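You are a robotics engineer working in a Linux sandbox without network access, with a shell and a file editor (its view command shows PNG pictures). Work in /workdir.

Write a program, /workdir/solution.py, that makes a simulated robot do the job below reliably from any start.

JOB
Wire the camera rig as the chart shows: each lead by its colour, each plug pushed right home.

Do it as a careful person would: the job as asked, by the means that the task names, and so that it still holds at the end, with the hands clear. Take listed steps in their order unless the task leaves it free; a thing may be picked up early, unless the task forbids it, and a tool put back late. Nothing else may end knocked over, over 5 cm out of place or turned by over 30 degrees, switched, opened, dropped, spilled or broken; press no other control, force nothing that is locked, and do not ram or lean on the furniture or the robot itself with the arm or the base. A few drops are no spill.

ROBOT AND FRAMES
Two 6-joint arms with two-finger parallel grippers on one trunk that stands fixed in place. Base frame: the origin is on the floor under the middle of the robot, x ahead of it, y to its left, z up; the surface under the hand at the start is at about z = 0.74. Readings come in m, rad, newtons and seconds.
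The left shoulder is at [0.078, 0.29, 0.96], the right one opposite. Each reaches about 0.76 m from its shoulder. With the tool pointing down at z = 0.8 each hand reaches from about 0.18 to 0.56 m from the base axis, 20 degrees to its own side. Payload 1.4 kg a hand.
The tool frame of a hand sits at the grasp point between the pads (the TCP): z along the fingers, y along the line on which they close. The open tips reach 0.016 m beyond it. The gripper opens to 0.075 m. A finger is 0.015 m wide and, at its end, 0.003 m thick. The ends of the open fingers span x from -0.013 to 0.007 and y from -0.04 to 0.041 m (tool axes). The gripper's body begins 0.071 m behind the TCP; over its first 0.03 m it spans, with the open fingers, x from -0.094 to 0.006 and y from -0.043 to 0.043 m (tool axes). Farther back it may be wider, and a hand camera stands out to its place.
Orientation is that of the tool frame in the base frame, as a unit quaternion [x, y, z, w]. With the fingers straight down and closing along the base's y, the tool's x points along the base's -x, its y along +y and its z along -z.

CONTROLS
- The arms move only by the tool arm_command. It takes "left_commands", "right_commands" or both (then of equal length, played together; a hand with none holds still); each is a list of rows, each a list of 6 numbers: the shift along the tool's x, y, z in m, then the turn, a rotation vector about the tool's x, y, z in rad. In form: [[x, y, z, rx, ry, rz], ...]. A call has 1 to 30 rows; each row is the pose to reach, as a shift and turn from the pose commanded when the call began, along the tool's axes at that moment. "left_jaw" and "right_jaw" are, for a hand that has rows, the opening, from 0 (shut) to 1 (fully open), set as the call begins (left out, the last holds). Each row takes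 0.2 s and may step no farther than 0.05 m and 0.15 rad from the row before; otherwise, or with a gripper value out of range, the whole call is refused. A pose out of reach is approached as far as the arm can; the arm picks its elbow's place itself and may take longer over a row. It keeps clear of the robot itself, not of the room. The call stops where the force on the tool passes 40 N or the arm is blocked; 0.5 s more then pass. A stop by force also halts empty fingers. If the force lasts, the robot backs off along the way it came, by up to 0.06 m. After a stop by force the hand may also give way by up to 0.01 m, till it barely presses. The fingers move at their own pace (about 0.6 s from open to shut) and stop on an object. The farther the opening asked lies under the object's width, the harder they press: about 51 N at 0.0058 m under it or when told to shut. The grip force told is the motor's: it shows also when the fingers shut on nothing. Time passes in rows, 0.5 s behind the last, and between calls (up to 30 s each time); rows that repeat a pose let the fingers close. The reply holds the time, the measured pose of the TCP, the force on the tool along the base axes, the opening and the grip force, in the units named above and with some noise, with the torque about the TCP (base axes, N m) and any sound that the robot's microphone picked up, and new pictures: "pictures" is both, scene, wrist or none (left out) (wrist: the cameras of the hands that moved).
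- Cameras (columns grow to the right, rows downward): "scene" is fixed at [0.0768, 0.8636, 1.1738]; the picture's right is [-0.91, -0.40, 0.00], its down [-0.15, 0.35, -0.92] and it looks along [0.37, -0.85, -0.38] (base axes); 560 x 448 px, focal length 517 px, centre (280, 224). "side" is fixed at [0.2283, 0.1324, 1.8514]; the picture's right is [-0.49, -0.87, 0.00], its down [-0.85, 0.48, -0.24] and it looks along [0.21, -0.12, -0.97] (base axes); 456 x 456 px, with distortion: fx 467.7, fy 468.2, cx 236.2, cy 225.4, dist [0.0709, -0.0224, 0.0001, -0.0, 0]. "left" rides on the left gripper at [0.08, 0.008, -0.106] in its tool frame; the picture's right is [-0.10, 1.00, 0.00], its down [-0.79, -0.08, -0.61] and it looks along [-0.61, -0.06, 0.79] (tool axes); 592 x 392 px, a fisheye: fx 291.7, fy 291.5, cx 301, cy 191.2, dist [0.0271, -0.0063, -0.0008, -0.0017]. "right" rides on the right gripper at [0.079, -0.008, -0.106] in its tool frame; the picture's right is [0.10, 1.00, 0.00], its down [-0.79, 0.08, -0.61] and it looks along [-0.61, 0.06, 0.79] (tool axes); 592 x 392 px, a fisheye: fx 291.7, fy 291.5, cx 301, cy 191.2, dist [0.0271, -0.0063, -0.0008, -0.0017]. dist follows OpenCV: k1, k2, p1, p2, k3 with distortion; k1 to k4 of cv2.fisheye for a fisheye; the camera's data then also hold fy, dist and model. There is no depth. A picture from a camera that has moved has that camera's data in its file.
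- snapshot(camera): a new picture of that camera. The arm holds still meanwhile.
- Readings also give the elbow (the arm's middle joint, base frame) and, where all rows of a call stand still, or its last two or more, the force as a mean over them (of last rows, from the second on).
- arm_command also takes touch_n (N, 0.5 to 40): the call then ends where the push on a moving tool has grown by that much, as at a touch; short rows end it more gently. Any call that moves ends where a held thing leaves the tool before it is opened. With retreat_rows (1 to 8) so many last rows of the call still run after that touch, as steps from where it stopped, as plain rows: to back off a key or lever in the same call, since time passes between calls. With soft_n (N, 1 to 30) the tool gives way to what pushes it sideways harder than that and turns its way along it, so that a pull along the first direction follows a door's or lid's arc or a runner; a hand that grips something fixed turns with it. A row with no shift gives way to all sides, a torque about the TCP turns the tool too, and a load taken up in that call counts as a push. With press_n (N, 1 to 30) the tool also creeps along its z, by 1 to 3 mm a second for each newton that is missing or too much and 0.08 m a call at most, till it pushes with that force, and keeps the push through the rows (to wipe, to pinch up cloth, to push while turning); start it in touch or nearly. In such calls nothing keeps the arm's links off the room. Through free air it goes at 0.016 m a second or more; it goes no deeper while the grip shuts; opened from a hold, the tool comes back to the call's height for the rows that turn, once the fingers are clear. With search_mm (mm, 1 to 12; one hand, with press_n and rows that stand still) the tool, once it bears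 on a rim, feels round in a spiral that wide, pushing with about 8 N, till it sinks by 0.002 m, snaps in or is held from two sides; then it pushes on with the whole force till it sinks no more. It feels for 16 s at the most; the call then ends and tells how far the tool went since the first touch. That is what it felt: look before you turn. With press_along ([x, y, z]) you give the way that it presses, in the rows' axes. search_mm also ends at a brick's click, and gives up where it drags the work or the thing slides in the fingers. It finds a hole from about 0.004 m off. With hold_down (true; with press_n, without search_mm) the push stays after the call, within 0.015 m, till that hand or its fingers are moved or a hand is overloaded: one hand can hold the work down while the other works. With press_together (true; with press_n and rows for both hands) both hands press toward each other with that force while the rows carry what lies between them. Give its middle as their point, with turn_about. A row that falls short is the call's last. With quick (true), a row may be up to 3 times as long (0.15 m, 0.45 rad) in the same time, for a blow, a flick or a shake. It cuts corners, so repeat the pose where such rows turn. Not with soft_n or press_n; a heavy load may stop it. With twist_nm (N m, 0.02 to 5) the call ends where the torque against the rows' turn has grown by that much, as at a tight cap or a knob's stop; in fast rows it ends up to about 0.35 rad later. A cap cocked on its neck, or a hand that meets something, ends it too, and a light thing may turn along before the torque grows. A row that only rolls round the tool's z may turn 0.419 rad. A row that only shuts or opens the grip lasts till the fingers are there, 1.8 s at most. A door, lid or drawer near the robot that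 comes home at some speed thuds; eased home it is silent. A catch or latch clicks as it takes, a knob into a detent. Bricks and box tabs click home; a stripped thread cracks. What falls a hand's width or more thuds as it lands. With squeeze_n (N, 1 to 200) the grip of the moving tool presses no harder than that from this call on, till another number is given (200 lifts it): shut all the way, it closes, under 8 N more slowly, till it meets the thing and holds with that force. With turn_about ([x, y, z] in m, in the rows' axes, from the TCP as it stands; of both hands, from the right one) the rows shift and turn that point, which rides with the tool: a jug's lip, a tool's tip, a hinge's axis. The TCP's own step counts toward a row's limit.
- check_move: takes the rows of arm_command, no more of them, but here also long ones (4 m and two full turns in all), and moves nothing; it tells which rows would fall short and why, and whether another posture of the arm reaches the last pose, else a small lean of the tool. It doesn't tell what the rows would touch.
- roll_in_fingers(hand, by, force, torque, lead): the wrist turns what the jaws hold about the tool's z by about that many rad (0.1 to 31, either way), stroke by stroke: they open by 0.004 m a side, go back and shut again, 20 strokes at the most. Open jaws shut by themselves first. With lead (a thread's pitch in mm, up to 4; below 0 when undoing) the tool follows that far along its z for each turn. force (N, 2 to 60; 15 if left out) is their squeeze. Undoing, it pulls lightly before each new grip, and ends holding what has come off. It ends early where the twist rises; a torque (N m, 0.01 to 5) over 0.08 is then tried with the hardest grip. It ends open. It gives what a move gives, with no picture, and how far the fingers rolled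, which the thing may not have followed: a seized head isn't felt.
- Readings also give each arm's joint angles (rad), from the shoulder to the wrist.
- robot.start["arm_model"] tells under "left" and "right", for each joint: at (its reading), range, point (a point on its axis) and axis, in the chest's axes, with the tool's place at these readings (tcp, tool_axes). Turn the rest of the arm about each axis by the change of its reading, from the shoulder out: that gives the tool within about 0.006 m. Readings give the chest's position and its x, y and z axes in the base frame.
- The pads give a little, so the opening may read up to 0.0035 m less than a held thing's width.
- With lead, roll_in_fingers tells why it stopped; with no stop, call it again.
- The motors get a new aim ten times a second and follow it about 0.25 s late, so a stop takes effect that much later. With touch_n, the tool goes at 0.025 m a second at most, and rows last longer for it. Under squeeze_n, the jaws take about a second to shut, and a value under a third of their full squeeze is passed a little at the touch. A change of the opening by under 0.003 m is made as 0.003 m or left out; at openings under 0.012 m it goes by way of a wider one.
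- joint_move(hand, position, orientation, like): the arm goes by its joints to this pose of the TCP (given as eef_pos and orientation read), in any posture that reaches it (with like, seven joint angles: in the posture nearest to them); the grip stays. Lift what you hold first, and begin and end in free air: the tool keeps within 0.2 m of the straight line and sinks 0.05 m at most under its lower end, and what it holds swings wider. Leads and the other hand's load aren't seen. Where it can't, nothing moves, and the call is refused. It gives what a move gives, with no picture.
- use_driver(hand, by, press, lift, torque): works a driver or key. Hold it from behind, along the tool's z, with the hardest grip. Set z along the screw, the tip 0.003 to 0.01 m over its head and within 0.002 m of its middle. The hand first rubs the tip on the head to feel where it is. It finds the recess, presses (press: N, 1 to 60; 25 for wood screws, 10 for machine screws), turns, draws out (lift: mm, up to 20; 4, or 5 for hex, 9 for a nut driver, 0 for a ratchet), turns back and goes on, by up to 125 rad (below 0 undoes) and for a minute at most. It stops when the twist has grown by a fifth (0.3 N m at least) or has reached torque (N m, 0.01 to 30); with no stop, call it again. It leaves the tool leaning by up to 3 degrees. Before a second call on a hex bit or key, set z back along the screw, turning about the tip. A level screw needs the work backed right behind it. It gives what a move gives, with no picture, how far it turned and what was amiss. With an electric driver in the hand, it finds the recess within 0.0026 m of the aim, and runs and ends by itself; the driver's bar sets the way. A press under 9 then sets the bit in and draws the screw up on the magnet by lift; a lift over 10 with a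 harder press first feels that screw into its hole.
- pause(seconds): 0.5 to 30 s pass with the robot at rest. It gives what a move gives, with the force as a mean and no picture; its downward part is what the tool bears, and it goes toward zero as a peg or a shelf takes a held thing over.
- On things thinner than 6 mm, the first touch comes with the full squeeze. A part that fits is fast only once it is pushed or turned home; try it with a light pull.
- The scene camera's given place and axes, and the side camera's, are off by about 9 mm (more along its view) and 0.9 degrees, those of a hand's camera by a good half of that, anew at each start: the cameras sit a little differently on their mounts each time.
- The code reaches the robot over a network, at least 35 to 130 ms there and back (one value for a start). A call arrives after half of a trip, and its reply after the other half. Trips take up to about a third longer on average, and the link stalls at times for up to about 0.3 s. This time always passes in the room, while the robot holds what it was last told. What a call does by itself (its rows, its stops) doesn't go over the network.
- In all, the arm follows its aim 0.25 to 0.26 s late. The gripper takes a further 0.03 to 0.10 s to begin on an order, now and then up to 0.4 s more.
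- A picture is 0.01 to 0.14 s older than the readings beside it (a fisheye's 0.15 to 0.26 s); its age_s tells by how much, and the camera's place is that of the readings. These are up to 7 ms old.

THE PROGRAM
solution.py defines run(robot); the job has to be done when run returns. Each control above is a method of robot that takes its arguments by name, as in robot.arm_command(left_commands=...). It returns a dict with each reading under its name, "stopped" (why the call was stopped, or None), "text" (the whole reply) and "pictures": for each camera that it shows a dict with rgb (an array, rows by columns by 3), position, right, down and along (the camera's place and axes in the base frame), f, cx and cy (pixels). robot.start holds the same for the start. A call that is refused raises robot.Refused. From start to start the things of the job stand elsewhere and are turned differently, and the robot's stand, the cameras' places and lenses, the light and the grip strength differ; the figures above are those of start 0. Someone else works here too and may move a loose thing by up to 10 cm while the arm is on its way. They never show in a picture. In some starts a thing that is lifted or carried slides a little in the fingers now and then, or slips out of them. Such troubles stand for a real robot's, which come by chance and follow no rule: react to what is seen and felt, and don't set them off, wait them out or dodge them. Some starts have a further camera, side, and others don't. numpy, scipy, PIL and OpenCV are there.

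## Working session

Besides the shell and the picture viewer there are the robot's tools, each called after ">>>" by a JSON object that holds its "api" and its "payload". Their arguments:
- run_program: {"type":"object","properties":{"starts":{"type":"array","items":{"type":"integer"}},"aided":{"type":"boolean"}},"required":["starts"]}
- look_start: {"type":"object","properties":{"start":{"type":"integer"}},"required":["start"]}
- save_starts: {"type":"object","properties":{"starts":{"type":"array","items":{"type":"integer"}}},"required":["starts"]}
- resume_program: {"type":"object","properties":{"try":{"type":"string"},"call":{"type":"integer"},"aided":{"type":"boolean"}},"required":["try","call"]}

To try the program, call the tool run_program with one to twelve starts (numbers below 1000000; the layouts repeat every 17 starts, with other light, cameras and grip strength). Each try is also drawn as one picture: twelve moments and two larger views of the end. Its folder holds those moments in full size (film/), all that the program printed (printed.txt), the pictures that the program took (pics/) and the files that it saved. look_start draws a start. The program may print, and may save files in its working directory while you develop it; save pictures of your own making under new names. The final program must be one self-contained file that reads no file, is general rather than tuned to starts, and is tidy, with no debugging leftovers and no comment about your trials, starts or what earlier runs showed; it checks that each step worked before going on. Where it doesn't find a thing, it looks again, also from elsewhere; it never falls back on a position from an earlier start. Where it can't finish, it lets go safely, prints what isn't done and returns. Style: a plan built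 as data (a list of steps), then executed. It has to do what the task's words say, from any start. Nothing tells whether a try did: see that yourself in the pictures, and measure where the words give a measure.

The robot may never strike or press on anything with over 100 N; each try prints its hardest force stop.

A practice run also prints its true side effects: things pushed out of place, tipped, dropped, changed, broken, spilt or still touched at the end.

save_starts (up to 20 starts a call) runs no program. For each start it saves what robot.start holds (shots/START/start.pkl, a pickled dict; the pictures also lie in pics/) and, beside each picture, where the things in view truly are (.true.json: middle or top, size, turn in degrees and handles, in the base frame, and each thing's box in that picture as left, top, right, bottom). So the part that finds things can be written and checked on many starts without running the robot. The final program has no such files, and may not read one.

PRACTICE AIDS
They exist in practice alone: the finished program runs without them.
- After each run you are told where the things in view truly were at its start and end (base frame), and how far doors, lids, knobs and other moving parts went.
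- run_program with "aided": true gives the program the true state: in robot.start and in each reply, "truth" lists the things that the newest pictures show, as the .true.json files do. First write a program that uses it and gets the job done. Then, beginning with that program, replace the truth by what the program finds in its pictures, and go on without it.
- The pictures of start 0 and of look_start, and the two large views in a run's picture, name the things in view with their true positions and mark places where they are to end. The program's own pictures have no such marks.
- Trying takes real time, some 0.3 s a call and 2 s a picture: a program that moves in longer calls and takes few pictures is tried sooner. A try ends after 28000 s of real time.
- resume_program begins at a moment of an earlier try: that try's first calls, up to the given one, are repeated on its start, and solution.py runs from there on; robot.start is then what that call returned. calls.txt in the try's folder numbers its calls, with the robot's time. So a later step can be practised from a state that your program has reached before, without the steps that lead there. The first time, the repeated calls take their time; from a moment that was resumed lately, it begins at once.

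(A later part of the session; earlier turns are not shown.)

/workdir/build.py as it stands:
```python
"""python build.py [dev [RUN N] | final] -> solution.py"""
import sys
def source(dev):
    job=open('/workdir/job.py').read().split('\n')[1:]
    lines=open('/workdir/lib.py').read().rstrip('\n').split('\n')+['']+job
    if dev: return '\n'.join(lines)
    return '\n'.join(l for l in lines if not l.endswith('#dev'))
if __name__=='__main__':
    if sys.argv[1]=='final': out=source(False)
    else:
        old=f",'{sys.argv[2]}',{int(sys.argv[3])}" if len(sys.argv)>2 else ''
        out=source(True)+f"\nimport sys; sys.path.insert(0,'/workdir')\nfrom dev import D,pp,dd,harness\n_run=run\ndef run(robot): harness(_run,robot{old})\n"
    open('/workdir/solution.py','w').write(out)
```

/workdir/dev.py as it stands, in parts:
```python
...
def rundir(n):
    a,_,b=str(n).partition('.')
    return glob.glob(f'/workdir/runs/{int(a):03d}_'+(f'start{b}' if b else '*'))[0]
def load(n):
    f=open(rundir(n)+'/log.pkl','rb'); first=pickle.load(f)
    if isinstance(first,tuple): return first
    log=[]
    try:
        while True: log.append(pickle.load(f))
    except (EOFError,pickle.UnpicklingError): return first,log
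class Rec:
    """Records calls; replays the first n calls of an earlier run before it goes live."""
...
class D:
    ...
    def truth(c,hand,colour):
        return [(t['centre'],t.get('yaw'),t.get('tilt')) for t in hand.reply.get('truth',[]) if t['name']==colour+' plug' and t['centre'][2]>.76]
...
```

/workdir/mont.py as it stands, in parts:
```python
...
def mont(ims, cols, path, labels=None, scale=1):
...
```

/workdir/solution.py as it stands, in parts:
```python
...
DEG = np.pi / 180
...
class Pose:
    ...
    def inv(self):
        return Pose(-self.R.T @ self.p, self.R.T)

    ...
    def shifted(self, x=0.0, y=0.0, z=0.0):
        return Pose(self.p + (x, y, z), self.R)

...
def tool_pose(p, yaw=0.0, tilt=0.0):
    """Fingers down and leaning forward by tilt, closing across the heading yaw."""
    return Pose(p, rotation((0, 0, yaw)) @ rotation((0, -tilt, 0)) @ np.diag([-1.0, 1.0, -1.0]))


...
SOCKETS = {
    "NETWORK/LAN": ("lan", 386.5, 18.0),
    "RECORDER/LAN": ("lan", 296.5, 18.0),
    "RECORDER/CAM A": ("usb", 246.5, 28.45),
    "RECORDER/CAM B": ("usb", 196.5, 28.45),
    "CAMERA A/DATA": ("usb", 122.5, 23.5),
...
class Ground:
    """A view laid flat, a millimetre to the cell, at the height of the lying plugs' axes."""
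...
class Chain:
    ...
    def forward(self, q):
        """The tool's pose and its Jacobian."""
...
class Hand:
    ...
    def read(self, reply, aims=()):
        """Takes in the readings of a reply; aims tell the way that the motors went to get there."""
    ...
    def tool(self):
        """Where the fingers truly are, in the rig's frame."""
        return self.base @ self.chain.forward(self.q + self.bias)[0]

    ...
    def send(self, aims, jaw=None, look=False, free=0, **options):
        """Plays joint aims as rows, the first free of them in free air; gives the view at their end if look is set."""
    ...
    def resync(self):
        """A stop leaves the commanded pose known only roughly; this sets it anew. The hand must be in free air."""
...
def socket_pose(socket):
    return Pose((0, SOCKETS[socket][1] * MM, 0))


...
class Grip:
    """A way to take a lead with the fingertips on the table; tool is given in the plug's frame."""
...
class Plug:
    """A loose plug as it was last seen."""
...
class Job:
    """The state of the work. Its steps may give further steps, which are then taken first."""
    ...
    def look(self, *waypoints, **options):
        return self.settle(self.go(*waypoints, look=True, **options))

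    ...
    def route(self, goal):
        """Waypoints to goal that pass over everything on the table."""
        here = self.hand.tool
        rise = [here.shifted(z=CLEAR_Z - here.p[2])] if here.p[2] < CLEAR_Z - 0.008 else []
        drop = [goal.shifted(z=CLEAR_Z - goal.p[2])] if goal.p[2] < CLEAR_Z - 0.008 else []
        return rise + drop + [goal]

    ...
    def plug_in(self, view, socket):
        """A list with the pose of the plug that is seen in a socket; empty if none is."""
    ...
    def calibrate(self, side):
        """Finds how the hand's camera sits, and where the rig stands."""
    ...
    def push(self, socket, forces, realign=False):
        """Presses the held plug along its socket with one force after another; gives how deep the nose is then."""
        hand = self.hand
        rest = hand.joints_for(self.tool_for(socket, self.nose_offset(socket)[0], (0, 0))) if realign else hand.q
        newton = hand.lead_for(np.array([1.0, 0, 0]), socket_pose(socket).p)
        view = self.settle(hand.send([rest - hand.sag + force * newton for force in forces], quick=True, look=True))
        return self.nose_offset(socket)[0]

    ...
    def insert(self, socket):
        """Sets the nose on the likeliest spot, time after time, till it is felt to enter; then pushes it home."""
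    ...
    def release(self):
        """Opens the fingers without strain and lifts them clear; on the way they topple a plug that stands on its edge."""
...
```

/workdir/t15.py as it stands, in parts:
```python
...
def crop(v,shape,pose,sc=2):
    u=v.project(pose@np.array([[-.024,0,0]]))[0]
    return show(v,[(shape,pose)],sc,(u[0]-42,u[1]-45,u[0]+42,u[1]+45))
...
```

>>> {"api": "run_program", "payload": {"starts": [102,103,104,105,107,108,109,111,112,115,116,117], "aided": false}}

```text
start 102: the program ran to its end; ended at 647 s after 275 calls; force stops 1, the hardest at 40 N; side effects: none; picture: runs/029_start102/film.png
truly, at the start (base frame, m): white lead middle [0.351, 0.457, 0.743]; white plug middle [0.471, 0.445, 0.747], turned -108.0 degrees; white plug middle [0.456, 0.397, 0.747], turned -108.0 degrees; red lead middle [0.331, 0.251, 0.743]; red plug middle [0.441, 0.293, 0.746], turned -80.0 degrees; red plug middle [0.45, 0.244, 0.746], turned -80.0 degrees; green lead middle [0.268, 0.178, 0.743]; green plug middle [0.388, 0.183, 0.746], turned -98.0 degrees; green plug middle [0.379, 0.135, 0.746], turned -101.0 degrees; yellow lead middle [0.364, 0.003, 0.744]; yellow plug middle [0.484, 0.027, 0.746], turned -90.0 degrees; yellow plug middle [0.481, -0.022, 0.746], turned -91.0 degrees; purple lead middle [0.342, -0.048, 0.744]; purple plug middle [0.461, -0.072, 0.746], turned -108.0 degrees; purple plug middle [0.441, -0.117, 0.746], turned -114.0 degrees; black lead middle [0.289, -0.21, 0.743]
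truly, at the end (base frame, m): white lead middle [0.41, 0.339, 0.763]; white plug middle [0.525, 0.385, 0.782], turned -89.0 degrees; white plug middle [0.525, 0.295, 0.782], turned -90.0 degrees; red lead middle [0.411, 0.183, 0.765]; red plug middle [0.522, 0.245, 0.782], turned -90.0 degrees; red plug middle [0.523, 0.121, 0.782], turned -90.0 degrees; green lead middle [0.416, 0.106, 0.764]; green plug middle [0.523, 0.195, 0.782], turned -89.0 degrees; green plug middle [0.523, 0.016, 0.782], turned -91.0 degrees; yellow lead middle [0.416, -0.01, 0.762]; yellow plug middle [0.525, 0.079, 0.781], turned -89.0 degrees; yellow plug middle [0.525, -0.098, 0.781], turned -90.0 degrees; purple lead middle [0.411, -0.083, 0.762]; purple plug middle [0.525, -0.026, 0.781], turned -90.0 degrees; purple plug middle [0.525, -0.143, 0.781], turned -90.0 degrees; black lead middle [0.409, -0.228, 0.761]
All plugs are in.

start 103: the program ran to its end; ended at 965 s after 395 calls; force stops 0; side effects: none; picture: runs/029_start103/film.png
truly, at the start (base frame, m): white lead middle [0.356, 0.372, 0.743]; white plug middle [0.468, 0.418, 0.747], turned -79.0 degrees; white plug middle [0.477, 0.369, 0.747], turned -79.0 degrees; red lead middle [0.296, 0.201, 0.743]; red plug middle [0.409, 0.24, 0.746], turned -83.0 degrees; red plug middle [0.415, 0.19, 0.746], turned -83.0 degrees; green lead middle [0.4, 0.06, 0.743]; green plug middle [0.485, 0.144, 0.746], turned -58.0 degrees; green plug middle [0.512, 0.101, 0.746], turned -58.0 degrees; yellow lead middle [0.381, 0.009, 0.746]; yellow plug middle [0.501, 0.019, 0.746], turned -98.0 degrees; yellow plug middle [0.494, -0.031, 0.746], turned -98.0 degrees; purple lead middle [0.248, -0.063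, 0.743]; purple plug middle [0.354, -0.005, 0.746], turned -73.0 degrees; purple plug middle [0.369, -0.052, 0.746], turned -73.0 degrees; black lead middle [0.398, -0.204, 0.743]
truly, at the end (base frame, m): white lead middle [0.41, 0.339, 0.762]; white plug middle [0.525, 0.385, 0.781], turned -90.0 degrees; white plug middle [0.525, 0.295, 0.781], turned -91.0 degrees; red lead middle [0.411, 0.181, 0.764]; red plug middle [0.523, 0.245, 0.782], turned -90.0 degrees; red plug middle [0.523, 0.121, 0.781], turned -90.0 degrees; green lead middle [0.439, 0.093, 0.769]; green plug middle [0.523, 0.016, 0.781], turned -90.0 degrees; green plug middle [0.523, 0.194, 0.781], turned -89.0 degrees; yellow lead middle [0.417, -0.012, 0.765]; yellow plug middle [0.525, 0.079, 0.781], turned -89.0 degrees; yellow plug middle [0.525, -0.098, 0.781], turned -90.0 degrees; purple lead middle [0.42, -0.093, 0.762]; purple plug middle [0.525, -0.026, 0.781], turned -90.0 degrees; purple plug middle [0.525, -0.143, 0.781], turned -90.0 degrees; black lead middle [0.409, -0.229, 0.762]
insert: the plug has shifted in the fingers
All plugs are in.

start 104: the program ran to its end; ended at 697 s after 303 calls; force stops 0; side effects: none; picture: runs/029_start104/film.png
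truly, at the start (base frame, m): white lead middle [0.387, 0.411, 0.743]; white plug middle [0.5, 0.453, 0.747], turned -82.0 degrees; white plug middle [0.507, 0.403, 0.747], turned -82.0 degrees; red lead middle [0.385, 0.229, 0.743]; red plug middle [0.494, 0.276, 0.746], turned -79.0 degrees; red plug middle [0.504, 0.227, 0.746], turned -79.0 degrees; green lead middle [0.327, 0.121, 0.743]; green plug middle [0.437, 0.165, 0.746], turned -80.0 degrees; green plug middle [0.446, 0.116, 0.746], turned -80.0 degrees; yellow lead middle [0.298, -0.025, 0.743]; yellow plug middle [0.408, 0.027, 0.746], turned -76.0 degrees; yellow plug middle [0.419, -0.021, 0.746], turned -76.0 degrees; purple lead middle [0.295, -0.126, 0.744]; purple plug middle [0.394, -0.053, 0.746], turned -68.0 degrees; purple plug middle [0.421, -0.131, 0.747], turned -76.0 degrees; black lead middle [0.368, -0.185, 0.743]
truly, at the end (base frame, m): white lead middle [0.41, 0.339, 0.763]; white plug middle [0.525, 0.385, 0.782], turned -90.0 degrees; white plug middle [0.525, 0.295, 0.781], turned -90.0 degrees; red lead middle [0.411, 0.183, 0.763]; red plug middle [0.523, 0.245, 0.782], turned -90.0 degrees; red plug middle [0.523, 0.121, 0.781], turned -90.0 degrees; green lead middle [0.416, 0.105, 0.762]; green plug middle [0.523, 0.195, 0.781], turned -90.0 degrees; green plug middle [0.523, 0.016, 0.781], turned -90.0 degrees; yellow lead middle [0.416, -0.01, 0.762]; yellow plug middle [0.525, 0.079, 0.781], turned -90.0 degrees; yellow plug middle [0.525, -0.098, 0.781], turned -90.0 degrees; purple lead middle [0.411, -0.086, 0.761]; purple plug middle [0.525, -0.026, 0.781], turned -90.0 degrees; purple plug middle [0.525, -0.143, 0.781], turned -90.0 degrees; black lead middle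 [0.409, -0.227, 0.763]
All plugs are in.

start 105: the program ran to its end; ended at 751 s after 323 calls; force stops 0; side effects: none; picture: runs/029_start105/film.png
truly, at the start (base frame, m): white lead middle [0.296, 0.477, 0.743]; white plug middle [0.416, 0.478, 0.747], turned -102.0 degrees; white plug middle [0.406, 0.429, 0.747], turned -102.0 degrees; red lead middle [0.3, 0.362, 0.743]; red plug middle [0.422, 0.348, 0.746], turned -105.0 degrees; red plug middle [0.398, 0.301, 0.746], turned -105.0 degrees; green lead middle [0.322, 0.276, 0.743]; green plug middle [0.435, 0.237, 0.746], turned -113.0 degrees; green plug middle [0.409, 0.197, 0.746], turned -124.0 degrees; yellow lead middle [0.332, 0.142, 0.743]; yellow plug middle [0.453, 0.139, 0.746], turned -103.0 degrees; yellow plug middle [0.441, 0.091, 0.746], turned -103.0 degrees; purple lead middle [0.295, -0.014, 0.743]; purple plug middle [0.416, -0.023, 0.746], turned -106.0 degrees; purple plug middle [0.402, -0.071, 0.746], turned -106.0 degrees; black lead middle [0.391, -0.118, 0.743]
truly, at the end (base frame, m): white lead middle [0.41, 0.438, 0.762]; white plug middle [0.525, 0.485, 0.781], turned -90.0 degrees; white plug middle [0.525, 0.395, 0.781], turned -90.0 degrees; red lead middle [0.411, 0.282, 0.763]; red plug middle [0.523, 0.345, 0.782], turned -90.0 degrees; red plug middle [0.523, 0.221, 0.781], turned -90.0 degrees; green lead middle [0.416, 0.205, 0.763]; green plug middle [0.523, 0.295, 0.782], turned -90.0 degrees; green plug middle [0.523, 0.116, 0.781], turned -90.0 degrees; yellow lead middle [0.416, 0.089, 0.762]; yellow plug middle [0.525, 0.178, 0.781], turned -89.0 degrees; yellow plug middle [0.525, 0.002, 0.781], turned -90.0 degrees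; purple lead middle [0.411, 0.016, 0.761]; purple plug middle [0.525, 0.074, 0.781], turned -90.0 degrees; purple plug middle [0.525, -0.043, 0.781], turned -90.0 degrees; black lead middle [0.409, -0.128, 0.761]
pick: the fingers do not get down beside the plug
pick: the fingers do not get down beside the plug
All plugs are in.

start 107: the program ran to its end; ended at 916 s after 380 calls; force stops 0; side effects: none; picture: runs/029_start107/film.png
truly, at the start (base frame, m): white lead middle [0.332, 0.391, 0.743]; white plug middle [0.446, 0.351, 0.747], turned -121.0 degrees; white plug middle [0.42, 0.308, 0.747], turned -121.0 degrees; red lead middle [0.382, 0.144, 0.745]; red plug middle [0.459, 0.236, 0.746], turned -53.0 degrees; red plug middle [0.487, 0.195, 0.746], turned -52.0 degrees; green lead middle [0.358, 0.105, 0.743]; green plug middle [0.48, 0.1, 0.746], turned -101.0 degrees; green plug middle [0.465, 0.068, 0.746], turned -94.0 degrees; yellow lead middle [0.305, -0.049, 0.743]; yellow plug middle [0.411, 0.011, 0.746], turned -72.0 degrees; yellow plug middle [0.426, -0.037, 0.746], turned -72.0 degrees; purple lead middle [0.394, -0.079, 0.743]; purple plug middle [0.511, -0.037, 0.746], turned -95.0 degrees; purple plug middle [0.507, -0.087, 0.746], turned -95.0 degrees; black lead middle [0.313, -0.25, 0.743]
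truly, at the end (base frame, m): white lead middle [0.41, 0.338, 0.761]; white plug middle [0.525, 0.385, 0.781], turned -90.0 degrees; white plug middle [0.525, 0.295, 0.781], turned -90.0 degrees; red lead middle [0.411, 0.182, 0.762]; red plug middle [0.523, 0.245, 0.781], turned -90.0 degrees; red plug middle [0.523, 0.121, 0.781], turned -90.0 degrees; green lead middle [0.416, 0.105, 0.762]; green plug middle [0.523, 0.195, 0.781], turned -90.0 degrees; green plug middle [0.523, 0.016, 0.781], turned -90.0 degrees; yellow lead middle [0.416, -0.011, 0.762]; yellow plug middle [0.525, 0.079, 0.781], turned -90.0 degrees; yellow plug middle [0.525, -0.098, 0.781], turned -90.0 degrees; purple lead middle [0.413, -0.1, 0.761]; purple plug middle [0.525, -0.026, 0.781], turned -90.0 degrees; purple plug middle [0.525, -0.143, 0.781], turned -90.0 degrees; black lead middle [0.409, -0.228, 0.762]
pick: the grip is not on the plug alone
All plugs are in.

start 108: the program ran to its end; ended at 1083 s after 431 calls; force stops 0; side effects: none; picture: runs/029_start108/film.png
truly, at the start (base frame, m): white lead middle [0.382, 0.366, 0.743]; white plug middle [0.503, 0.366, 0.747], turned -102.0 degrees; white plug middle [0.492, 0.317, 0.747], turned -102.0 degrees; red lead middle [0.363, 0.26, 0.743]; red plug middle [0.482, 0.25, 0.746], turned -107.0 degrees; red plug middle [0.467, 0.202, 0.746], turned -107.0 degrees; green lead middle [0.337, 0.05, 0.743]; green plug middle [0.431, 0.123, 0.746], turned -66.0 degrees; green plug middle [0.452, 0.078, 0.746], turned -65.0 degrees; yellow lead middle [0.279, 0.023, 0.746]; yellow plug middle [0.397, 0.013, 0.747], turned -106.0 degrees; yellow plug middle [0.385, -0.042, 0.746], turned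 -114.0 degrees; purple lead middle [0.382, -0.143, 0.747]; purple plug middle [0.472, -0.075, 0.747], turned 133.0 degrees; purple plug middle [0.497, -0.112, 0.746], turned 102.0 degrees; black lead middle [0.392, -0.214, 0.744]
truly, at the end (base frame, m): white lead middle [0.41, 0.338, 0.761]; white plug middle [0.525, 0.385, 0.781], turned -90.0 degrees; white plug middle [0.525, 0.295, 0.781], turned -90.0 degrees; red lead middle [0.411, 0.183, 0.763]; red plug middle [0.523, 0.245, 0.781], turned -90.0 degrees; red plug middle [0.523, 0.121, 0.781], turned -90.0 degrees; green lead middle [0.469, 0.051, 0.776]; green plug middle [0.523, 0.193, 0.781], turned -86.0 degrees; green plug middle [0.523, 0.016, 0.781], turned -92.0 degrees; yellow lead middle [0.451, 0.004, 0.784]; yellow plug middle [0.525, 0.079, 0.781], turned -90.0 degrees; yellow plug middle [0.525, -0.098, 0.781], turned -91.0 degrees; purple lead middle [0.424, -0.102, 0.768]; purple plug middle [0.525, -0.026, 0.781], turned 91.0 degrees; purple plug middle [0.525, -0.143, 0.781], turned 90.0 degrees; black lead middle [0.42, -0.19, 0.761]
All plugs are in.

start 109: the program ran to its end; ended at 653 s after 297 calls; force stops 0; side effects: none; picture: runs/029_start109/film.png
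truly, at the start (base frame, m): white lead middle [0.373, 0.437, 0.743]; white plug middle [0.491, 0.459, 0.747], turned -91.0 degrees; white plug middle [0.49, 0.409, 0.747], turned -91.0 degrees; red lead middle [0.328, 0.265, 0.743]; red plug middle [0.447, 0.263, 0.746], turned -103.0 degrees; red plug middle [0.435, 0.214, 0.746], turned -103.0 degrees; green lead middle [0.306, 0.144, 0.743]; green plug middle [0.425, 0.148, 0.746], turned -101.0 degrees; green plug middle [0.416, 0.098, 0.746], turned -101.0 degrees; yellow lead middle [0.267, -0.03, 0.743]; yellow plug middle [0.366, 0.04, 0.746], turned -67.0 degrees; yellow plug middle [0.386, -0.007, 0.746], turned -67.0 degrees; purple lead middle [0.293, -0.13, 0.743]; purple plug middle [0.4, -0.074, 0.746], turned -74.0 degrees; purple plug middle [0.414, -0.122, 0.746], turned -74.0 degrees; black lead middle [0.345, -0.228, 0.743]
truly, at the end (base frame, m): white lead middle [0.41, 0.339, 0.763]; white plug middle [0.525, 0.385, 0.782], turned -90.0 degrees; white plug middle [0.525, 0.295, 0.781], turned -90.0 degrees; red lead middle [0.411, 0.183, 0.764]; red plug middle [0.523, 0.245, 0.782], turned -90.0 degrees; red plug middle [0.523, 0.121, 0.782], turned -90.0 degrees; green lead middle [0.416, 0.106, 0.763]; green plug middle [0.523, 0.195, 0.782], turned -90.0 degrees; green plug middle [0.523, 0.016, 0.781], turned -90.0 degrees; yellow lead middle [0.416, -0.011, 0.762]; yellow plug middle [0.525, 0.079, 0.781], turned -89.0 degrees; yellow plug middle [0.525, -0.098, 0.781], turned -90.0 degrees; purple lead middle [0.411, -0.085, 0.761]; purple plug middle [0.525, -0.026, 0.781], turned -90.0 degrees; purple plug middle [0.525, -0.143, 0.781], turned -90.0 degrees; black lead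 middle [0.409, -0.228, 0.762]
All plugs are in.

start 111: the program ran to its end; ended at 710 s after 320 calls; force stops 0; side effects: none; picture: runs/029_start111/film.png
truly, at the start (base frame, m): white lead middle [0.37, 0.228, 0.744]; white plug middle [0.472, 0.293, 0.747], turned -71.0 degrees; white plug middle [0.489, 0.246, 0.747], turned -70.0 degrees; red lead middle [0.387, 0.188, 0.743]; red plug middle [0.509, 0.192, 0.746], turned -103.0 degrees; red plug middle [0.493, 0.142, 0.746], turned -97.0 degrees; green lead middle [0.332, 0.078, 0.743]; green plug middle [0.449, 0.053, 0.746], turned -114.0 degrees; green plug middle [0.429, 0.008, 0.746], turned -114.0 degrees; yellow lead middle [0.285, -0.032, 0.743]; yellow plug middle [0.404, -0.053, 0.746], turned -112.0 degrees; yellow plug middle [0.386, -0.099, 0.746], turned -112.0 degrees; purple lead middle [0.371, -0.128, 0.743]; purple plug middle [0.491, -0.143, 0.746], turned -110.0 degrees; purple plug middle [0.474, -0.19, 0.746], turned -110.0 degrees; black lead middle [0.371, -0.327, 0.743]
truly, at the end (base frame, m): white lead middle [0.419, 0.206, 0.764]; white plug middle [0.525, 0.285, 0.782], turned -90.0 degrees; white plug middle [0.525, 0.195, 0.782], turned -90.0 degrees; red lead middle [0.413, 0.097, 0.763]; red plug middle [0.523, 0.145, 0.781], turned -90.0 degrees; red plug middle [0.523, 0.021, 0.781], turned -90.0 degrees; green lead middle [0.416, 0.005, 0.762]; green plug middle [0.523, 0.094, 0.781], turned -90.0 degrees; green plug middle [0.523, -0.084, 0.781], turned -90.0 degrees; yellow lead middle [0.416, -0.11, 0.762]; yellow plug middle [0.525, -0.021, 0.781], turned -91.0 degrees; yellow plug middle [0.525, -0.198, 0.781], turned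 -90.0 degrees; purple lead middle [0.411, -0.187, 0.761]; purple plug middle [0.525, -0.126, 0.781], turned -90.0 degrees; purple plug middle [0.525, -0.243, 0.781], turned -90.0 degrees; black lead middle [0.409, -0.329, 0.761]
insert: the plug does not go in
All plugs are in.

start 112: the program ran to its end; ended at 989 s after 438 calls; force stops 0; side effects: none; picture: runs/029_start112/film.png
truly, at the start (base frame, m): white lead middle [0.374, 0.473, 0.743]; white plug middle [0.494, 0.456, 0.747], turned -110.0 degrees; white plug middle [0.476, 0.409, 0.747], turned -110.0 degrees; red lead middle [0.402, 0.252, 0.744]; red plug middle [0.489, 0.333, 0.746], turned -59.0 degrees; red plug middle [0.515, 0.29, 0.746], turned -59.0 degrees; green lead middle [0.358, 0.193, 0.743]; green plug middle [0.474, 0.198, 0.746], turned -98.0 degrees; green plug middle [0.47, 0.151, 0.746], turned -100.0 degrees; yellow lead middle [0.367, 0.117, 0.743]; yellow plug middle [0.486, 0.095, 0.746], turned -113.0 degrees; yellow plug middle [0.467, 0.048, 0.746], turned -113.0 degrees; purple lead middle [0.262, -0.146, 0.743]; purple plug middle [0.372, -0.095, 0.746], turned -77.0 degrees; purple plug middle [0.383, -0.144, 0.746], turned -77.0 degrees; black lead middle [0.366, -0.226, 0.743]
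truly, at the end (base frame, m): white lead middle [0.41, 0.339, 0.762]; white plug middle [0.525, 0.385, 0.782], turned -90.0 degrees; white plug middle [0.525, 0.295, 0.781], turned -90.0 degrees; red lead middle [0.413, 0.163, 0.767]; red plug middle [0.523, 0.244, 0.782], turned -88.0 degrees; red plug middle [0.523, 0.121, 0.782], turned -90.0 degrees; green lead middle [0.423, 0.098, 0.765]; green plug middle [0.523, 0.195, 0.781], turned -89.0 degrees; green plug middle [0.523, 0.016, 0.781], turned -91.0 degrees; yellow lead middle [0.416, -0.011, 0.762]; yellow plug middle [0.525, 0.078, 0.781], turned -89.0 degrees; yellow plug middle [0.525, -0.098, 0.781], turned -90.0 degrees; purple lead middle [0.411, -0.085, 0.762]; purple plug middle [0.525, -0.026, 0.781], turned -90.0 degrees; purple plug middle [0.525, -0.143, 0.781], turned -90.0 degrees; black lead middle [0.411, -0.216, 0.76]
pick: the fingers do not get down beside the plug
insert: the plug does not go in
All plugs are in.

start 115: the program ran to its end; ended at 535 s after 229 calls; force stops 0; side effects: none; picture: runs/029_start115/film.png
truly, at the start (base frame, m): white lead middle [0.38, 0.423, 0.743]; white plug middle [0.501, 0.428, 0.747], turned -99.0 degrees; white plug middle [0.493, 0.379, 0.747], turned -99.0 degrees; red lead middle [0.324, 0.153, 0.743]; red plug middle [0.4, 0.245, 0.746], turned -52.0 degrees; red plug middle [0.431, 0.206, 0.746], turned -51.0 degrees; green lead middle [0.309, 0.151, 0.745]; green plug middle [0.429, 0.151, 0.746], turned -101.0 degrees; green plug middle [0.416, 0.104, 0.746], turned -101.0 degrees; yellow lead middle [0.358, 0.046, 0.743]; yellow plug middle [0.478, 0.058, 0.746], turned -96.0 degrees; yellow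 plug middle [0.473, 0.008, 0.746], turned -96.0 degrees; purple lead middle [0.301, -0.109, 0.743]; purple plug middle [0.408, -0.051, 0.746], turned -73.0 degrees; purple plug middle [0.422, -0.099, 0.746], turned -73.0 degrees; black lead middle [0.376, -0.296, 0.743]
truly, at the end (base frame, m): white lead middle [0.41, 0.339, 0.762]; white plug middle [0.525, 0.385, 0.781], turned -90.0 degrees; white plug middle [0.525, 0.295, 0.781], turned -90.0 degrees; red lead middle [0.411, 0.182, 0.762]; red plug middle [0.523, 0.245, 0.781], turned -90.0 degrees; red plug middle [0.523, 0.121, 0.781], turned -90.0 degrees; green lead middle [0.416, 0.105, 0.762]; green plug middle [0.523, 0.195, 0.781], turned -90.0 degrees; green plug middle [0.523, 0.016, 0.781], turned -90.0 degrees; yellow lead middle [0.416, -0.011, 0.761]; yellow plug middle [0.525, 0.078, 0.781], turned -89.0 degrees; yellow plug middle [0.525, -0.098, 0.781], turned -90.0 degrees; purple lead middle [0.411, -0.086, 0.761]; purple plug middle [0.525, -0.026, 0.781], turned -90.0 degrees; purple plug middle [0.525, -0.143, 0.781], turned -90.0 degrees; black lead middle [0.409, -0.228, 0.761]
All plugs are in.

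start 116: the program ran to its end; ended at 611 s after 259 calls; force stops 0; side effects: none; picture: runs/029_start116/film.png
truly, at the start (base frame, m): white lead middle [0.393, 0.365, 0.743]; white plug middle [0.481, 0.448, 0.747], turned -59.0 degrees; white plug middle [0.507, 0.406, 0.747], turned -59.0 degrees; red lead middle [0.341, 0.201, 0.744]; red plug middle [0.425, 0.286, 0.746], turned -55.0 degrees; red plug middle [0.449, 0.244, 0.746], turned -60.0 degrees; green lead middle [0.294, 0.115, 0.744]; green plug middle [0.406, 0.137, 0.746], turned -94.0 degrees; green plug middle [0.414, 0.092, 0.746], turned -88.0 degrees; yellow lead middle [0.388, 0.044, 0.744]; yellow plug middle [0.498, 0.097, 0.746], turned -80.0 degrees; yellow plug middle [0.507, 0.047, 0.746], turned -80.0 degrees; purple lead middle [0.364, -0.015, 0.743]; purple plug middle [0.485, -0.019, 0.746], turned -104.0 degrees; purple plug middle [0.473, -0.067, 0.746], turned -104.0 degrees; black lead middle [0.364, -0.19, 0.743]
truly, at the end (base frame, m): white lead middle [0.41, 0.339, 0.762]; white plug middle [0.525, 0.385, 0.781], turned -90.0 degrees; white plug middle [0.525, 0.295, 0.781], turned -90.0 degrees; red lead middle [0.412, 0.179, 0.762]; red plug middle [0.523, 0.245, 0.782], turned -90.0 degrees; red plug middle [0.523, 0.121, 0.781], turned -90.0 degrees; green lead middle [0.415, 0.105, 0.762]; green plug middle [0.522, 0.194, 0.779], turned -88.0 degrees; green plug middle [0.523, 0.016, 0.781], turned -90.0 degrees; yellow lead middle [0.416, -0.013, 0.762]; yellow plug middle [0.525, 0.079, 0.781], turned -90.0 degrees; yellow plug middle [0.525, -0.098, 0.781], turned -90.0 degrees; purple lead middle [0.411, -0.085, 0.76];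 purple plug middle [0.525, -0.026, 0.781], turned -90.0 degrees; purple plug middle [0.525, -0.143, 0.781], turned -90.0 degrees; black lead middle [0.409, -0.229, 0.761]
All plugs are in.

start 117: the program ran to its end; ended at 676 s after 293 calls; force stops 0; side effects: none; picture: runs/029_start117/film.png
truly, at the start (base frame, m): white lead middle [0.344, 0.366, 0.743]; white plug middle [0.461, 0.397, 0.747], turned -87.0 degrees; white plug middle [0.463, 0.347, 0.747], turned -87.0 degrees; red lead middle [0.331, 0.252, 0.743]; red plug middle [0.449, 0.264, 0.746], turned -96.0 degrees; red plug middle [0.443, 0.215, 0.746], turned -96.0 degrees; green lead middle [0.307, 0.123, 0.743]; green plug middle [0.429, 0.135, 0.746], turned -93.0 degrees; green plug middle [0.416, 0.089, 0.746], turned -96.0 degrees; yellow lead middle [0.319, 0.056, 0.744]; yellow plug middle [0.432, 0.021, 0.746], turned -118.0 degrees; yellow plug middle [0.413, -0.025, 0.746], turned -121.0 degrees; purple lead middle [0.387, -0.077, 0.743]; purple plug middle [0.508, -0.069, 0.746], turned -98.0 degrees; purple plug middle [0.501, -0.118, 0.746], turned -98.0 degrees; black lead middle [0.279, -0.179, 0.743]
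truly, at the end (base frame, m): white lead middle [0.41, 0.339, 0.763]; white plug middle [0.525, 0.385, 0.782], turned -90.0 degrees; white plug middle [0.525, 0.295, 0.782], turned -90.0 degrees; red lead middle [0.411, 0.183, 0.765]; red plug middle [0.523, 0.245, 0.782], turned -90.0 degrees; red plug middle [0.523, 0.121, 0.782], turned -90.0 degrees; green lead middle [0.416, 0.105, 0.763]; green plug middle [0.523, 0.195, 0.782], turned -90.0 degrees; green plug middle [0.523, 0.016, 0.781], turned -90.0 degrees; yellow lead middle [0.416, -0.01, 0.762]; yellow plug middle [0.525, 0.079, 0.781], turned -89.0 degrees; yellow plug middle [0.525, -0.098, 0.781], turned -90.0 degrees; purple lead middle [0.411, -0.085, 0.761]; purple plug middle [0.525, -0.026, 0.781], turned -90.0 degrees; purple plug middle [0.525, -0.143, 0.781], turned -90.0 degrees; black lead middle [0.409, -0.228, 0.762]
All plugs are in.
```

```bash
cd /workdir && ls runs/029_start116 runs/029_start116/film && ls runs/029_start116/pics | wc -l && head -c 1500 runs/029_start116/calls.txt && grep -c . runs/029_start116/calls.txt; grep -n -i "snap\b\|heard\|pop" runs/029_start116/calls.txt | head -30
```

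```text
runs/029_start116:
calls.txt
film
film.png
pics
printed.txt
solution.py

runs/029_start116/film:
00_0s.png
01_28s.png
02_62s.png
03_92s.png
04_120s.png
05_151s.png
06_204s.png
07_256s.png
08_319s.png
09_398s.png
10_520s.png
11_611s.png
404
1 3.1 s arm_command
2 5.5 s arm_command
3 7.0 s arm_command
4 8.6 s arm_command
5 12.2 s arm_command
6 14.9 s arm_command
7 16.9 s arm_command
8 20.5 s arm_command
9 24.3 s arm_command
10 28.0 s arm_command
11 31.3 s arm_command
12 34.3 s arm_command
13 35.9 s arm_command
14 37.5 s arm_command
15 41.0 s arm_command
16 43.7 s arm_command
17 45.7 s arm_command
18 49.5 s arm_command
19 53.3 s arm_command
20 56.5 s arm_command
21 59.3 s arm_command
22 62.4 s arm_command
23 64.8 s arm_command
24 66.8 s arm_command
25 70.8 s arm_command
26 73.8 s arm_command
27 75.0 s arm_command
28 77.2 s arm_command
29 78.4 s arm_command
30 79.6 s arm_command
31 80.6 s arm_command
32 82.0 s arm_command
33 84.9 s arm_command
34 87.6 s arm_command
35 91.6 s arm_command
36 94.0 s arm_command
37 96.4 s arm_command
38 98.4 s arm_command
39 103.0 s arm_command
40 106.0 s arm_command
41 107.3 s arm_command
42 109.5 s arm_command
43 110.7 s arm_command
44 111.9 s arm_command
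45 112.8 s arm_command
46 114.0 s arm_command
47 116.8 s arm_command
48 120.4 s arm_command
49 124.6 s arm_command
50 128.3 s arm_command
51 130.8 s arm_command
52 133.3 s arm_command
53 135.4 s arm_command
54 139.8 s arm_command
55 142.7 s arm_command
56 143.9 s arm_command
57 146.1 s arm_command
58 147.4 s arm_command
59 148.5 s arm_command
60 149.5 s arm_command
61 150.9 s arm_command
62 153.5 s arm_command
63 157.2 s arm_command
64 161.2 s arm_command
65 164.5 s arm_command
66 167.0 s arm_command
67 169.4 s arm_command
68 171.5 s259
```

View /workdir/runs/029_start116/film.png

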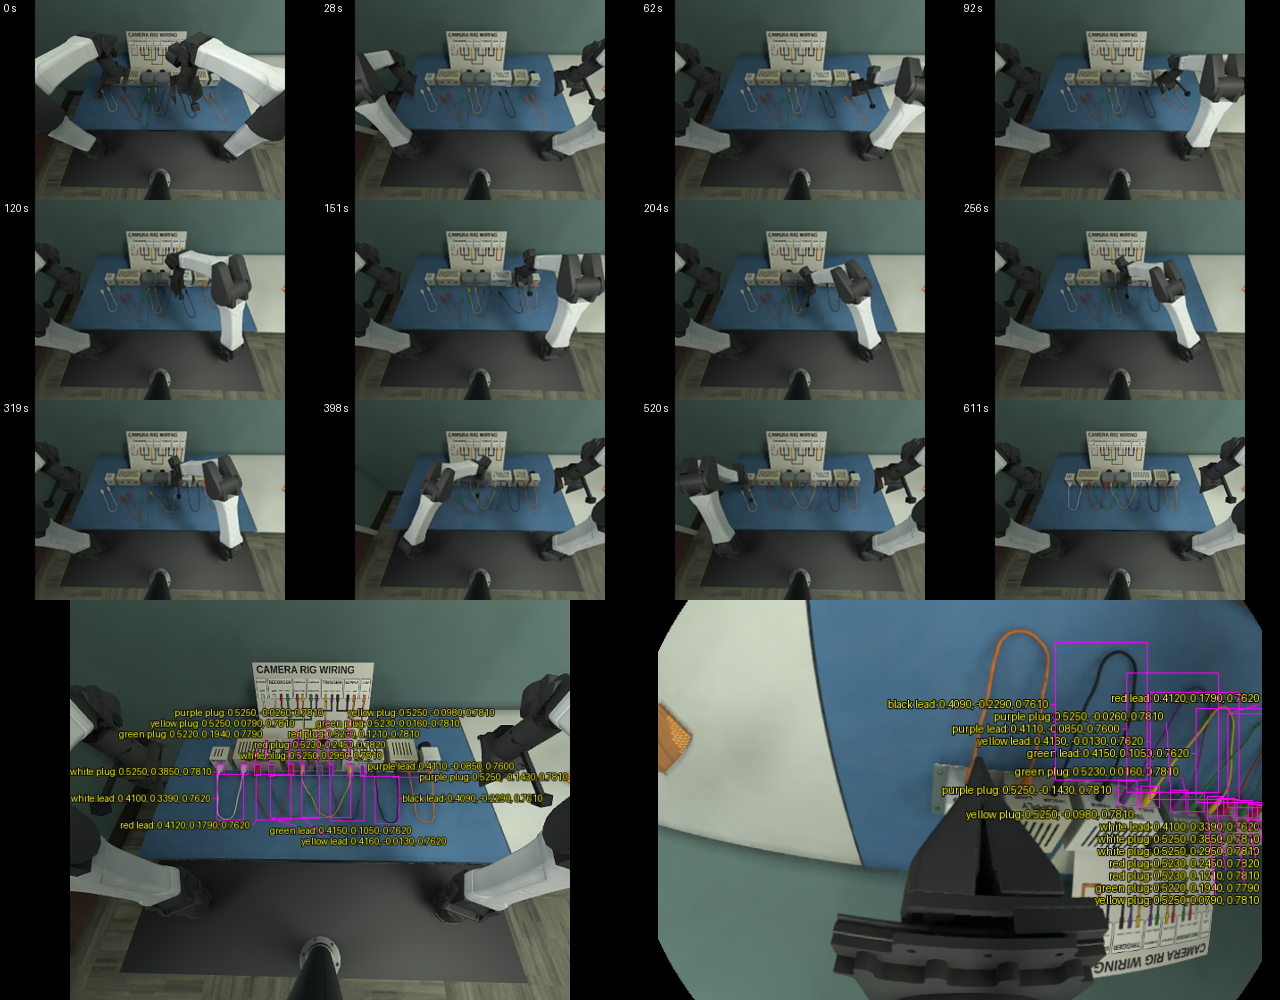

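```bash
cd /workdir && ls runs/029_start116/pics | grep png | tr '\n' ' ' | head -c 3000; echo; cat runs/029_start116/pics/$(ls runs/029_start116/pics | grep json | tail -1); cat mont.py; sed -n 1,40p raw.py
```

```text
000_left.png 000_right.png 000_scene.png 000_side.png 002_left.png 004_left.png 005_left.png 006_left.png 008_left.png 009_left.png 010_left.png 012_left.png 013_left.png 016_right.png 018_right.png 019_right.png 020_right.png 022_right.png 023_right.png 024_right.png 026_right.png 027_right.png 029_right.png 030_right.png 032_right.png 033_right.png 034_right.png 036_right.png 037_right.png 038_right.png 043_right.png 044_right.png 046_right.png 047_right.png 049_right.png 050_right.png 051_right.png 053_right.png 054_right.png 056_right.png 057_right.png 062_right.png 063_right.png 064_right.png 066_right.png 067_right.png 069_right.png 070_right.png 071_right.png 073_right.png 074_right.png 076_right.png 077_right.png 081_right.png 083_right.png 084_right.png 085_right.png 087_right.png 088_right.png 089_right.png 090_right.png 092_right.png 093_right.png 094_right.png 095_right.png 100_right.png 101_right.png 102_right.png 104_right.png 105_right.png 106_right.png 107_right.png 109_right.png 110_right.png 111_right.png 112_right.png 117_right.png 118_right.png 120_left.png 123_right.png 124_right.png 125_right.png 127_right.png 128_right.png 129_right.png 130_right.png 131_right.png 136_right.png 137_right.png 139_left.png 141_left.png 142_left.png 143_left.png 144_left.png 150_left.png 151_left.png 152_left.png 154_right.png 156_right.png 157_right.png 158_right.png 159_right.png 160_right.png 161_right.png 163_right.png 164_right.png 168_right.png 170_left.png 171_left.png 173_left.png 174_left.png 175_left.png 176_left.png 177_left.png 178_left.png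 180_left.png 182_left.png 183_left.png 184_left.png 185_left.png 189_left.png 190_left.png 191_left.png 193_left.png 194_left.png 195_left.png 196_left.png 197_left.png 198_left.png 199_left.png 201_left.png 205_left.png 206_left.png 207_left.png 208_left.png 209_left.png 210_left.png 212_left.png 213_left.png 214_left.png 215_left.png 216_left.png 220_left.png 221_left.png 222_left.png 224_left.png 225_left.png 226_left.png 227_left.png 228_left.png 229_left.png 230_left.png 231_left.png 236_left.png 237_left.png 238_left.png 239_left.png 240_left.png 241_left.png 242_left.png 243_left.png 245_left.png 246_left.png 247_left.png 251_left.png 252_left.png 253_left.png 254_left.png 255_left.png 256_left.png 257_left.png 263_left.png 264_left.png 265_left.png 266_left.png 267_left.png 268_left.png 269_left.png 270_left.png 271_left.png 273_left.png 274_left.png 275_left.png 279_left.png 280_left.png 281_left.png 282_left.png 283_left.png 284_left.png 285_left.png 286_left.png 288_left.png 289_left.png 290_left.png 291_left.png 295_left.png 296_left.png 297_left.png 298_left.png 299_left.png 301_right.png 302_right.png 
{"position": [0.4158, -0.3313, 0.9357], "right": [-0.0686, 0.9977, -0.0013], "down": [0.517, 0.0367, 0.8552], "along": [0.8532, 0.058, -0.5182], "f": 291.7, "cx": 301.0, "cy": 191.2, "fy": 291.5, "dist": [0.0271, -0.0063, -0.0008, -0.0017], "model": "fisheye", "age_s": 0.213}import sys, cv2, numpy as np, pickle
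def mont(ims, cols, path, labels=None, scale=1):
    h=max(i.shape[0] for i in ims); w=max(i.shape[1] for i in ims)
    rows=(len(ims)+cols-1)//cols
    o=np.zeros((rows*h,cols*w,3),np.uint8)
    for k,i in enumerate(ims):
        i=np.ascontiguousarray(i).copy()
        cv2.putText(i,str(labels[k] if labels else k),(4,16),0,0.5,(255,255,0),1,cv2.LINE_AA)
        o[k//cols*h:k//cols*h+i.shape[0],k%cols*w:k%cols*w+i.shape[1]]=i
    if scale!=1: o=cv2.resize(o,None,fx=scale,fy=scale,interpolation=cv2.INTER_CUBIC if scale>1 else cv2.INTER_AREA)
    cv2.imwrite(path,o[:,:,::-1])
"""python raw.py RUN.START:call,call ... [-s scale] [-c cols] [-k crop]: raw pictures"""
import sys
from dev import *
from mont import mont
a=sys.argv[1:]; opt={'-s':'1','-c':'3','-k':'None'}
for k in opt:
    if k in a: i=a.index(k); opt[k]=a[i+1]; del a[i:i+2]
ims=[];lab=[];crop=eval(opt['-k']); sc=float(opt['-s'])
for x in a:
    run,calls=x.split(':'); st,log=load(run)
    for c in map(int,calls.split(',')):
        while not log[c-1][2]['pictures']: c+=1
        for p in unpack(log[c-1][2])['pictures'].values():
            im=np.rot90(p['rgb'],2); im=np.clip(im*(110/max(np.median(im),30)),0,255).astype(np.uint8)
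            if crop: im=im[crop[1]:crop[3],crop[0]:crop[2]]
            ims.append(cv2.resize(im,None,fx=sc,fy=sc,interpolation=cv2.INTER_CUBIC)); lab.append(f'{run} {c}')
mont(ims,int(opt['-c']),'v/a.png',lab)
```

```bash
cd /workdir && cat > pv.py <<'E'
"""python pv.py RUN.START:a-b[,c] [-s scale] [-c cols] [-k crop]: pictures of a run's pics folder"""
import sys,glob,os,cv2,numpy as np
from dev import rundir
from mont import mont
a=sys.argv[1:]; opt={'-s':'1','-c':'3','-k':'None'}
for k in opt:
    if k in a: i=a.index(k); opt[k]=a[i+1]; del a[i:i+2]
ims=[];lab=[];crop=eval(opt['-k']); sc=float(opt['-s'])
for x in a:
    run,parts=x.split(':')
    for part in parts.split(','):
        lo,_,hi=part.partition('-')
        for n in range(int(lo),int(hi or lo)+1):
            for f in glob.glob(rundir(run)+f'/pics/{n:03d}_*.png'):
                im=np.rot90(cv2.imread(f)[:,:,::-1],2); im=np.clip(im*(110/max(np.median(im),30)),0,255).astype(np.uint8)
                if crop: im=im[crop[1]:crop[3],crop[0]:crop[2]]
                ims.append(cv2.resize(im,None,fx=sc,fy=sc,interpolation=cv2.INTER_CUBIC if sc>1 else cv2.INTER_AREA)); lab.append(f'{run} {n}')
mont(ims,int(opt['-c']),'v/a.png',lab)
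E
python pv.py 29.116:170-222 -s 0.6 -c 8 -k "(150,60,450,340)"
```

```text
(no output)
```

View /workdir/v/a.png

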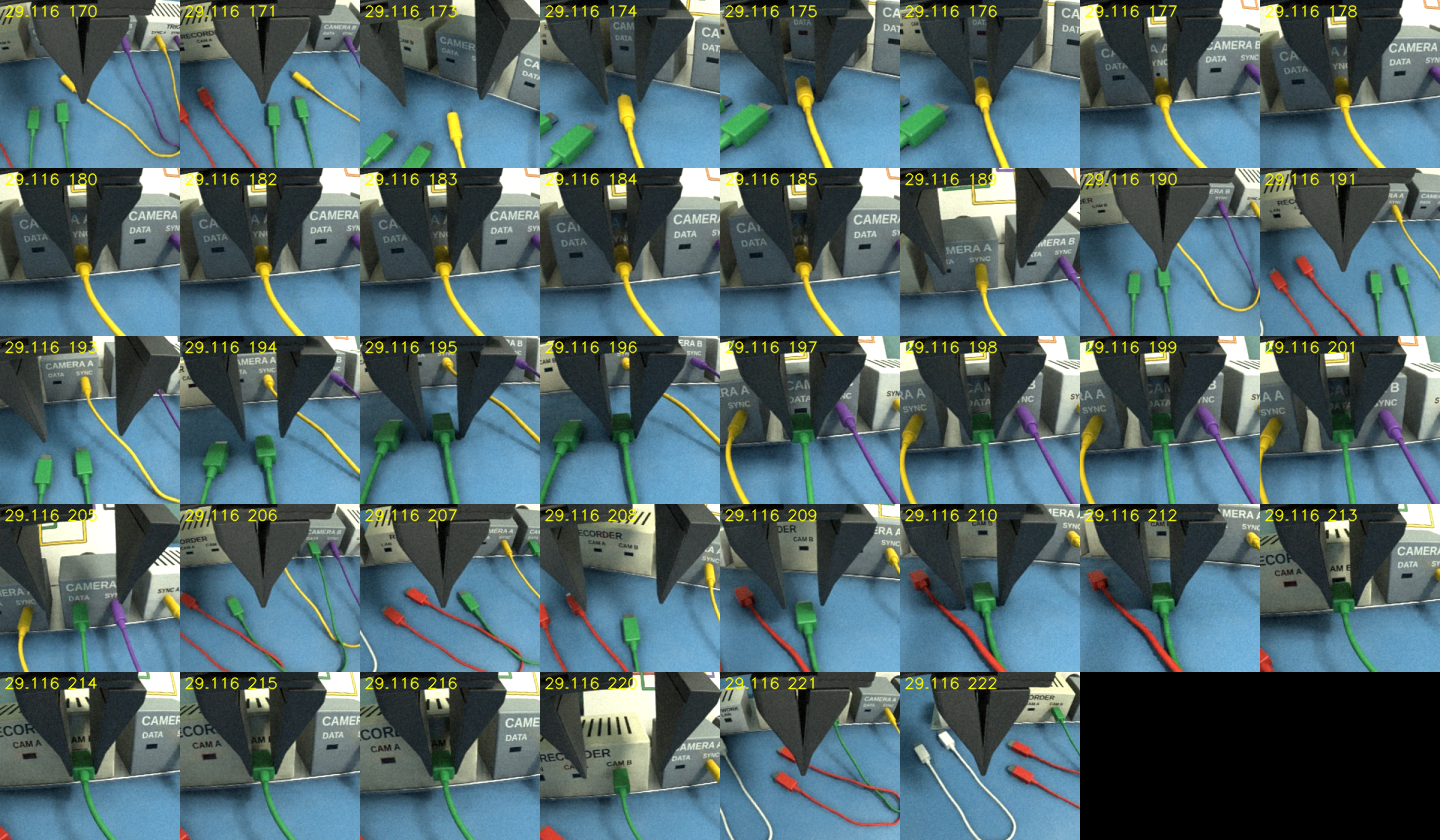

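```bash
cd /workdir && ls runs/029_start116/pics | grep png | tail -22 | tr '\n' ' '; python pv.py 29.116:220,224-257,295-302 -s 0.55 -c 7 -k "(130,40,500,300)"
```

```text
273_left.png 274_left.png 275_left.png 279_left.png 280_left.png 281_left.png 282_left.png 283_left.png 284_left.png 285_left.png 286_left.png 288_left.png 289_left.png 290_left.png 291_left.png 295_left.png 296_left.png 297_left.png 298_left.png 299_left.png 301_right.png 302_right.png 
```

View /workdir/v/a.png

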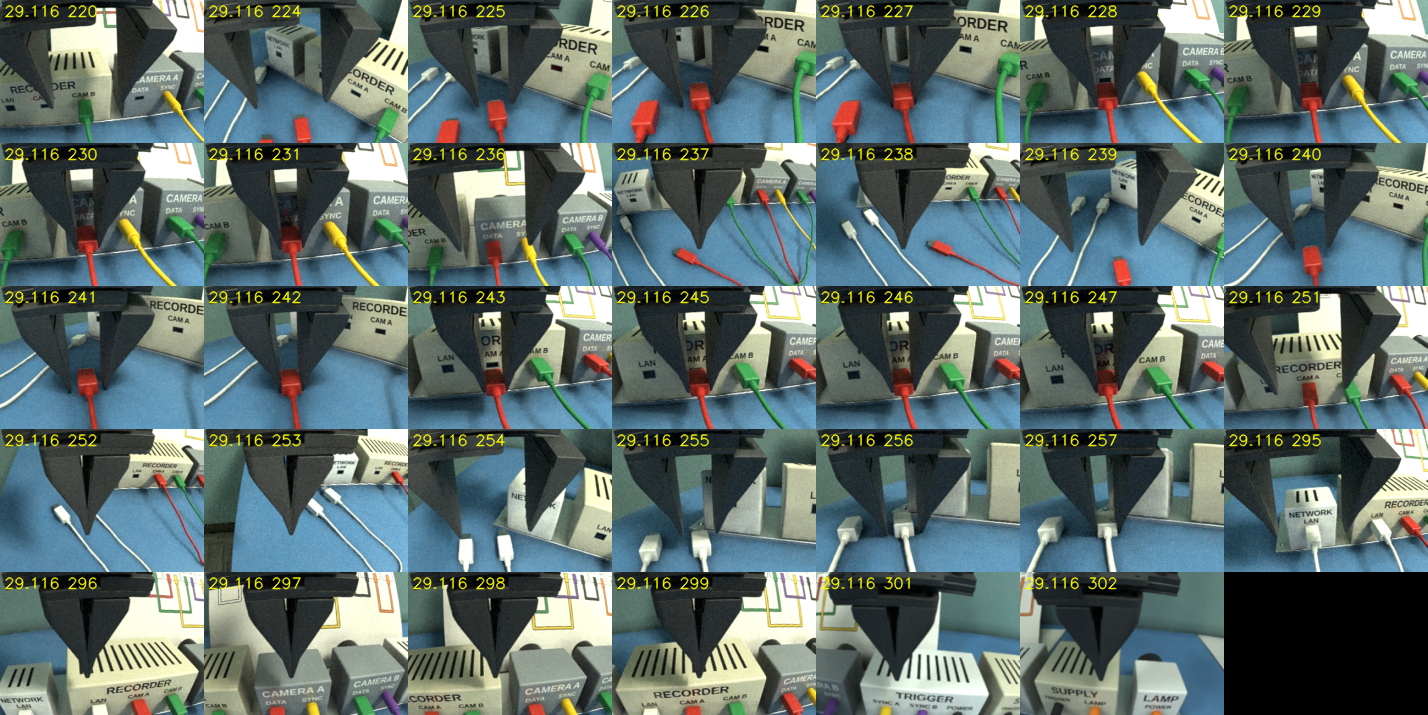

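>>> {"api": "save_starts", "payload": {"starts": [116,108,112]}}

```text
shots/116: start.pkl, pics/000_scene.true.json, pics/000_right.true.json, pics/000_left.true.json, pics/000_side.true.json
shots/108: start.pkl, pics/000_scene.true.json, pics/000_right.true.json, pics/000_left.true.json, pics/000_side.true.json
shots/112: start.pkl, pics/000_scene.true.json, pics/000_right.true.json, pics/000_left.true.json, pics/000_side.true.json
```

```bash
cd /workdir && cp solution.py old/final29.py && cat > pulltest.py <<'E'
"""python pulltest.py START SOCKET[,SOCKET] -> solution.py that pulls at plugs (for resume at the end of a final run)"""
import sys
from build import source
out=source(True)+f'''
import sys,pickle; sys.path.insert(0,'/workdir')
from dev import D,pp,dd,Rec
def run(robot):
    rec=Rec(robot); D.robot=rec
    now=robot.start; rec.start=pickle.load(open('/workdir/shots/{sys.argv[1]}/start.pkl','rb'))
    job=Job(rec)
    for hand in job.hands.values():
        hand.read(now); hand.aim=hand.q; hand.commanded=hand.chain.forward(hand.q)[0]; hand.adrift=True; hand.resync()
    job.seated=set(SOCKETS)
    job.calibrate('left')
    for socket in {sys.argv[2].split(',')!r}:
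        hand,colour=job.hand,job.wiring[socket]
        for shift in (0,-0.03,0.04):
            view=job.look(*job.route(tool_pose((-0.015,socket_pose(socket).p[1]+shift,0.078),0,20*DEG)),jaw=0.0)
            pose=job.plug_in(view,socket)[0]
        print('truth',D.truth(hand,colour))
        grip=Grip(job.shapes[colour]); straight=socket_pose(socket).shifted(pose.p[0])
        job.look(*job.route((straight@grip.tool).shifted(z=0.02)),jaw=grip.jaw)
        view=job.look(straight@grip.tool,slow=1)
        hand.send([hand.aim]*6,jaw=0.0)
        plug=Plug(colour,job.shapes[colour],straight,1.0,Ground(view))
        plug.held,plug.taken,plug.socket,hand.load=hand.tool.inv()@straight,grip,socket,plug
        for f in (3,5,7,10,14,20):
            if job.push(socket,(-f/2,-f,-f))<0.003: break
        job.release()
'''
open('/workdir/solution.py','w').write(out)
E
python pulltest.py 116 "RECORDER/CAM B,RECORDER/CAM A"
```

```text
(no output)
```

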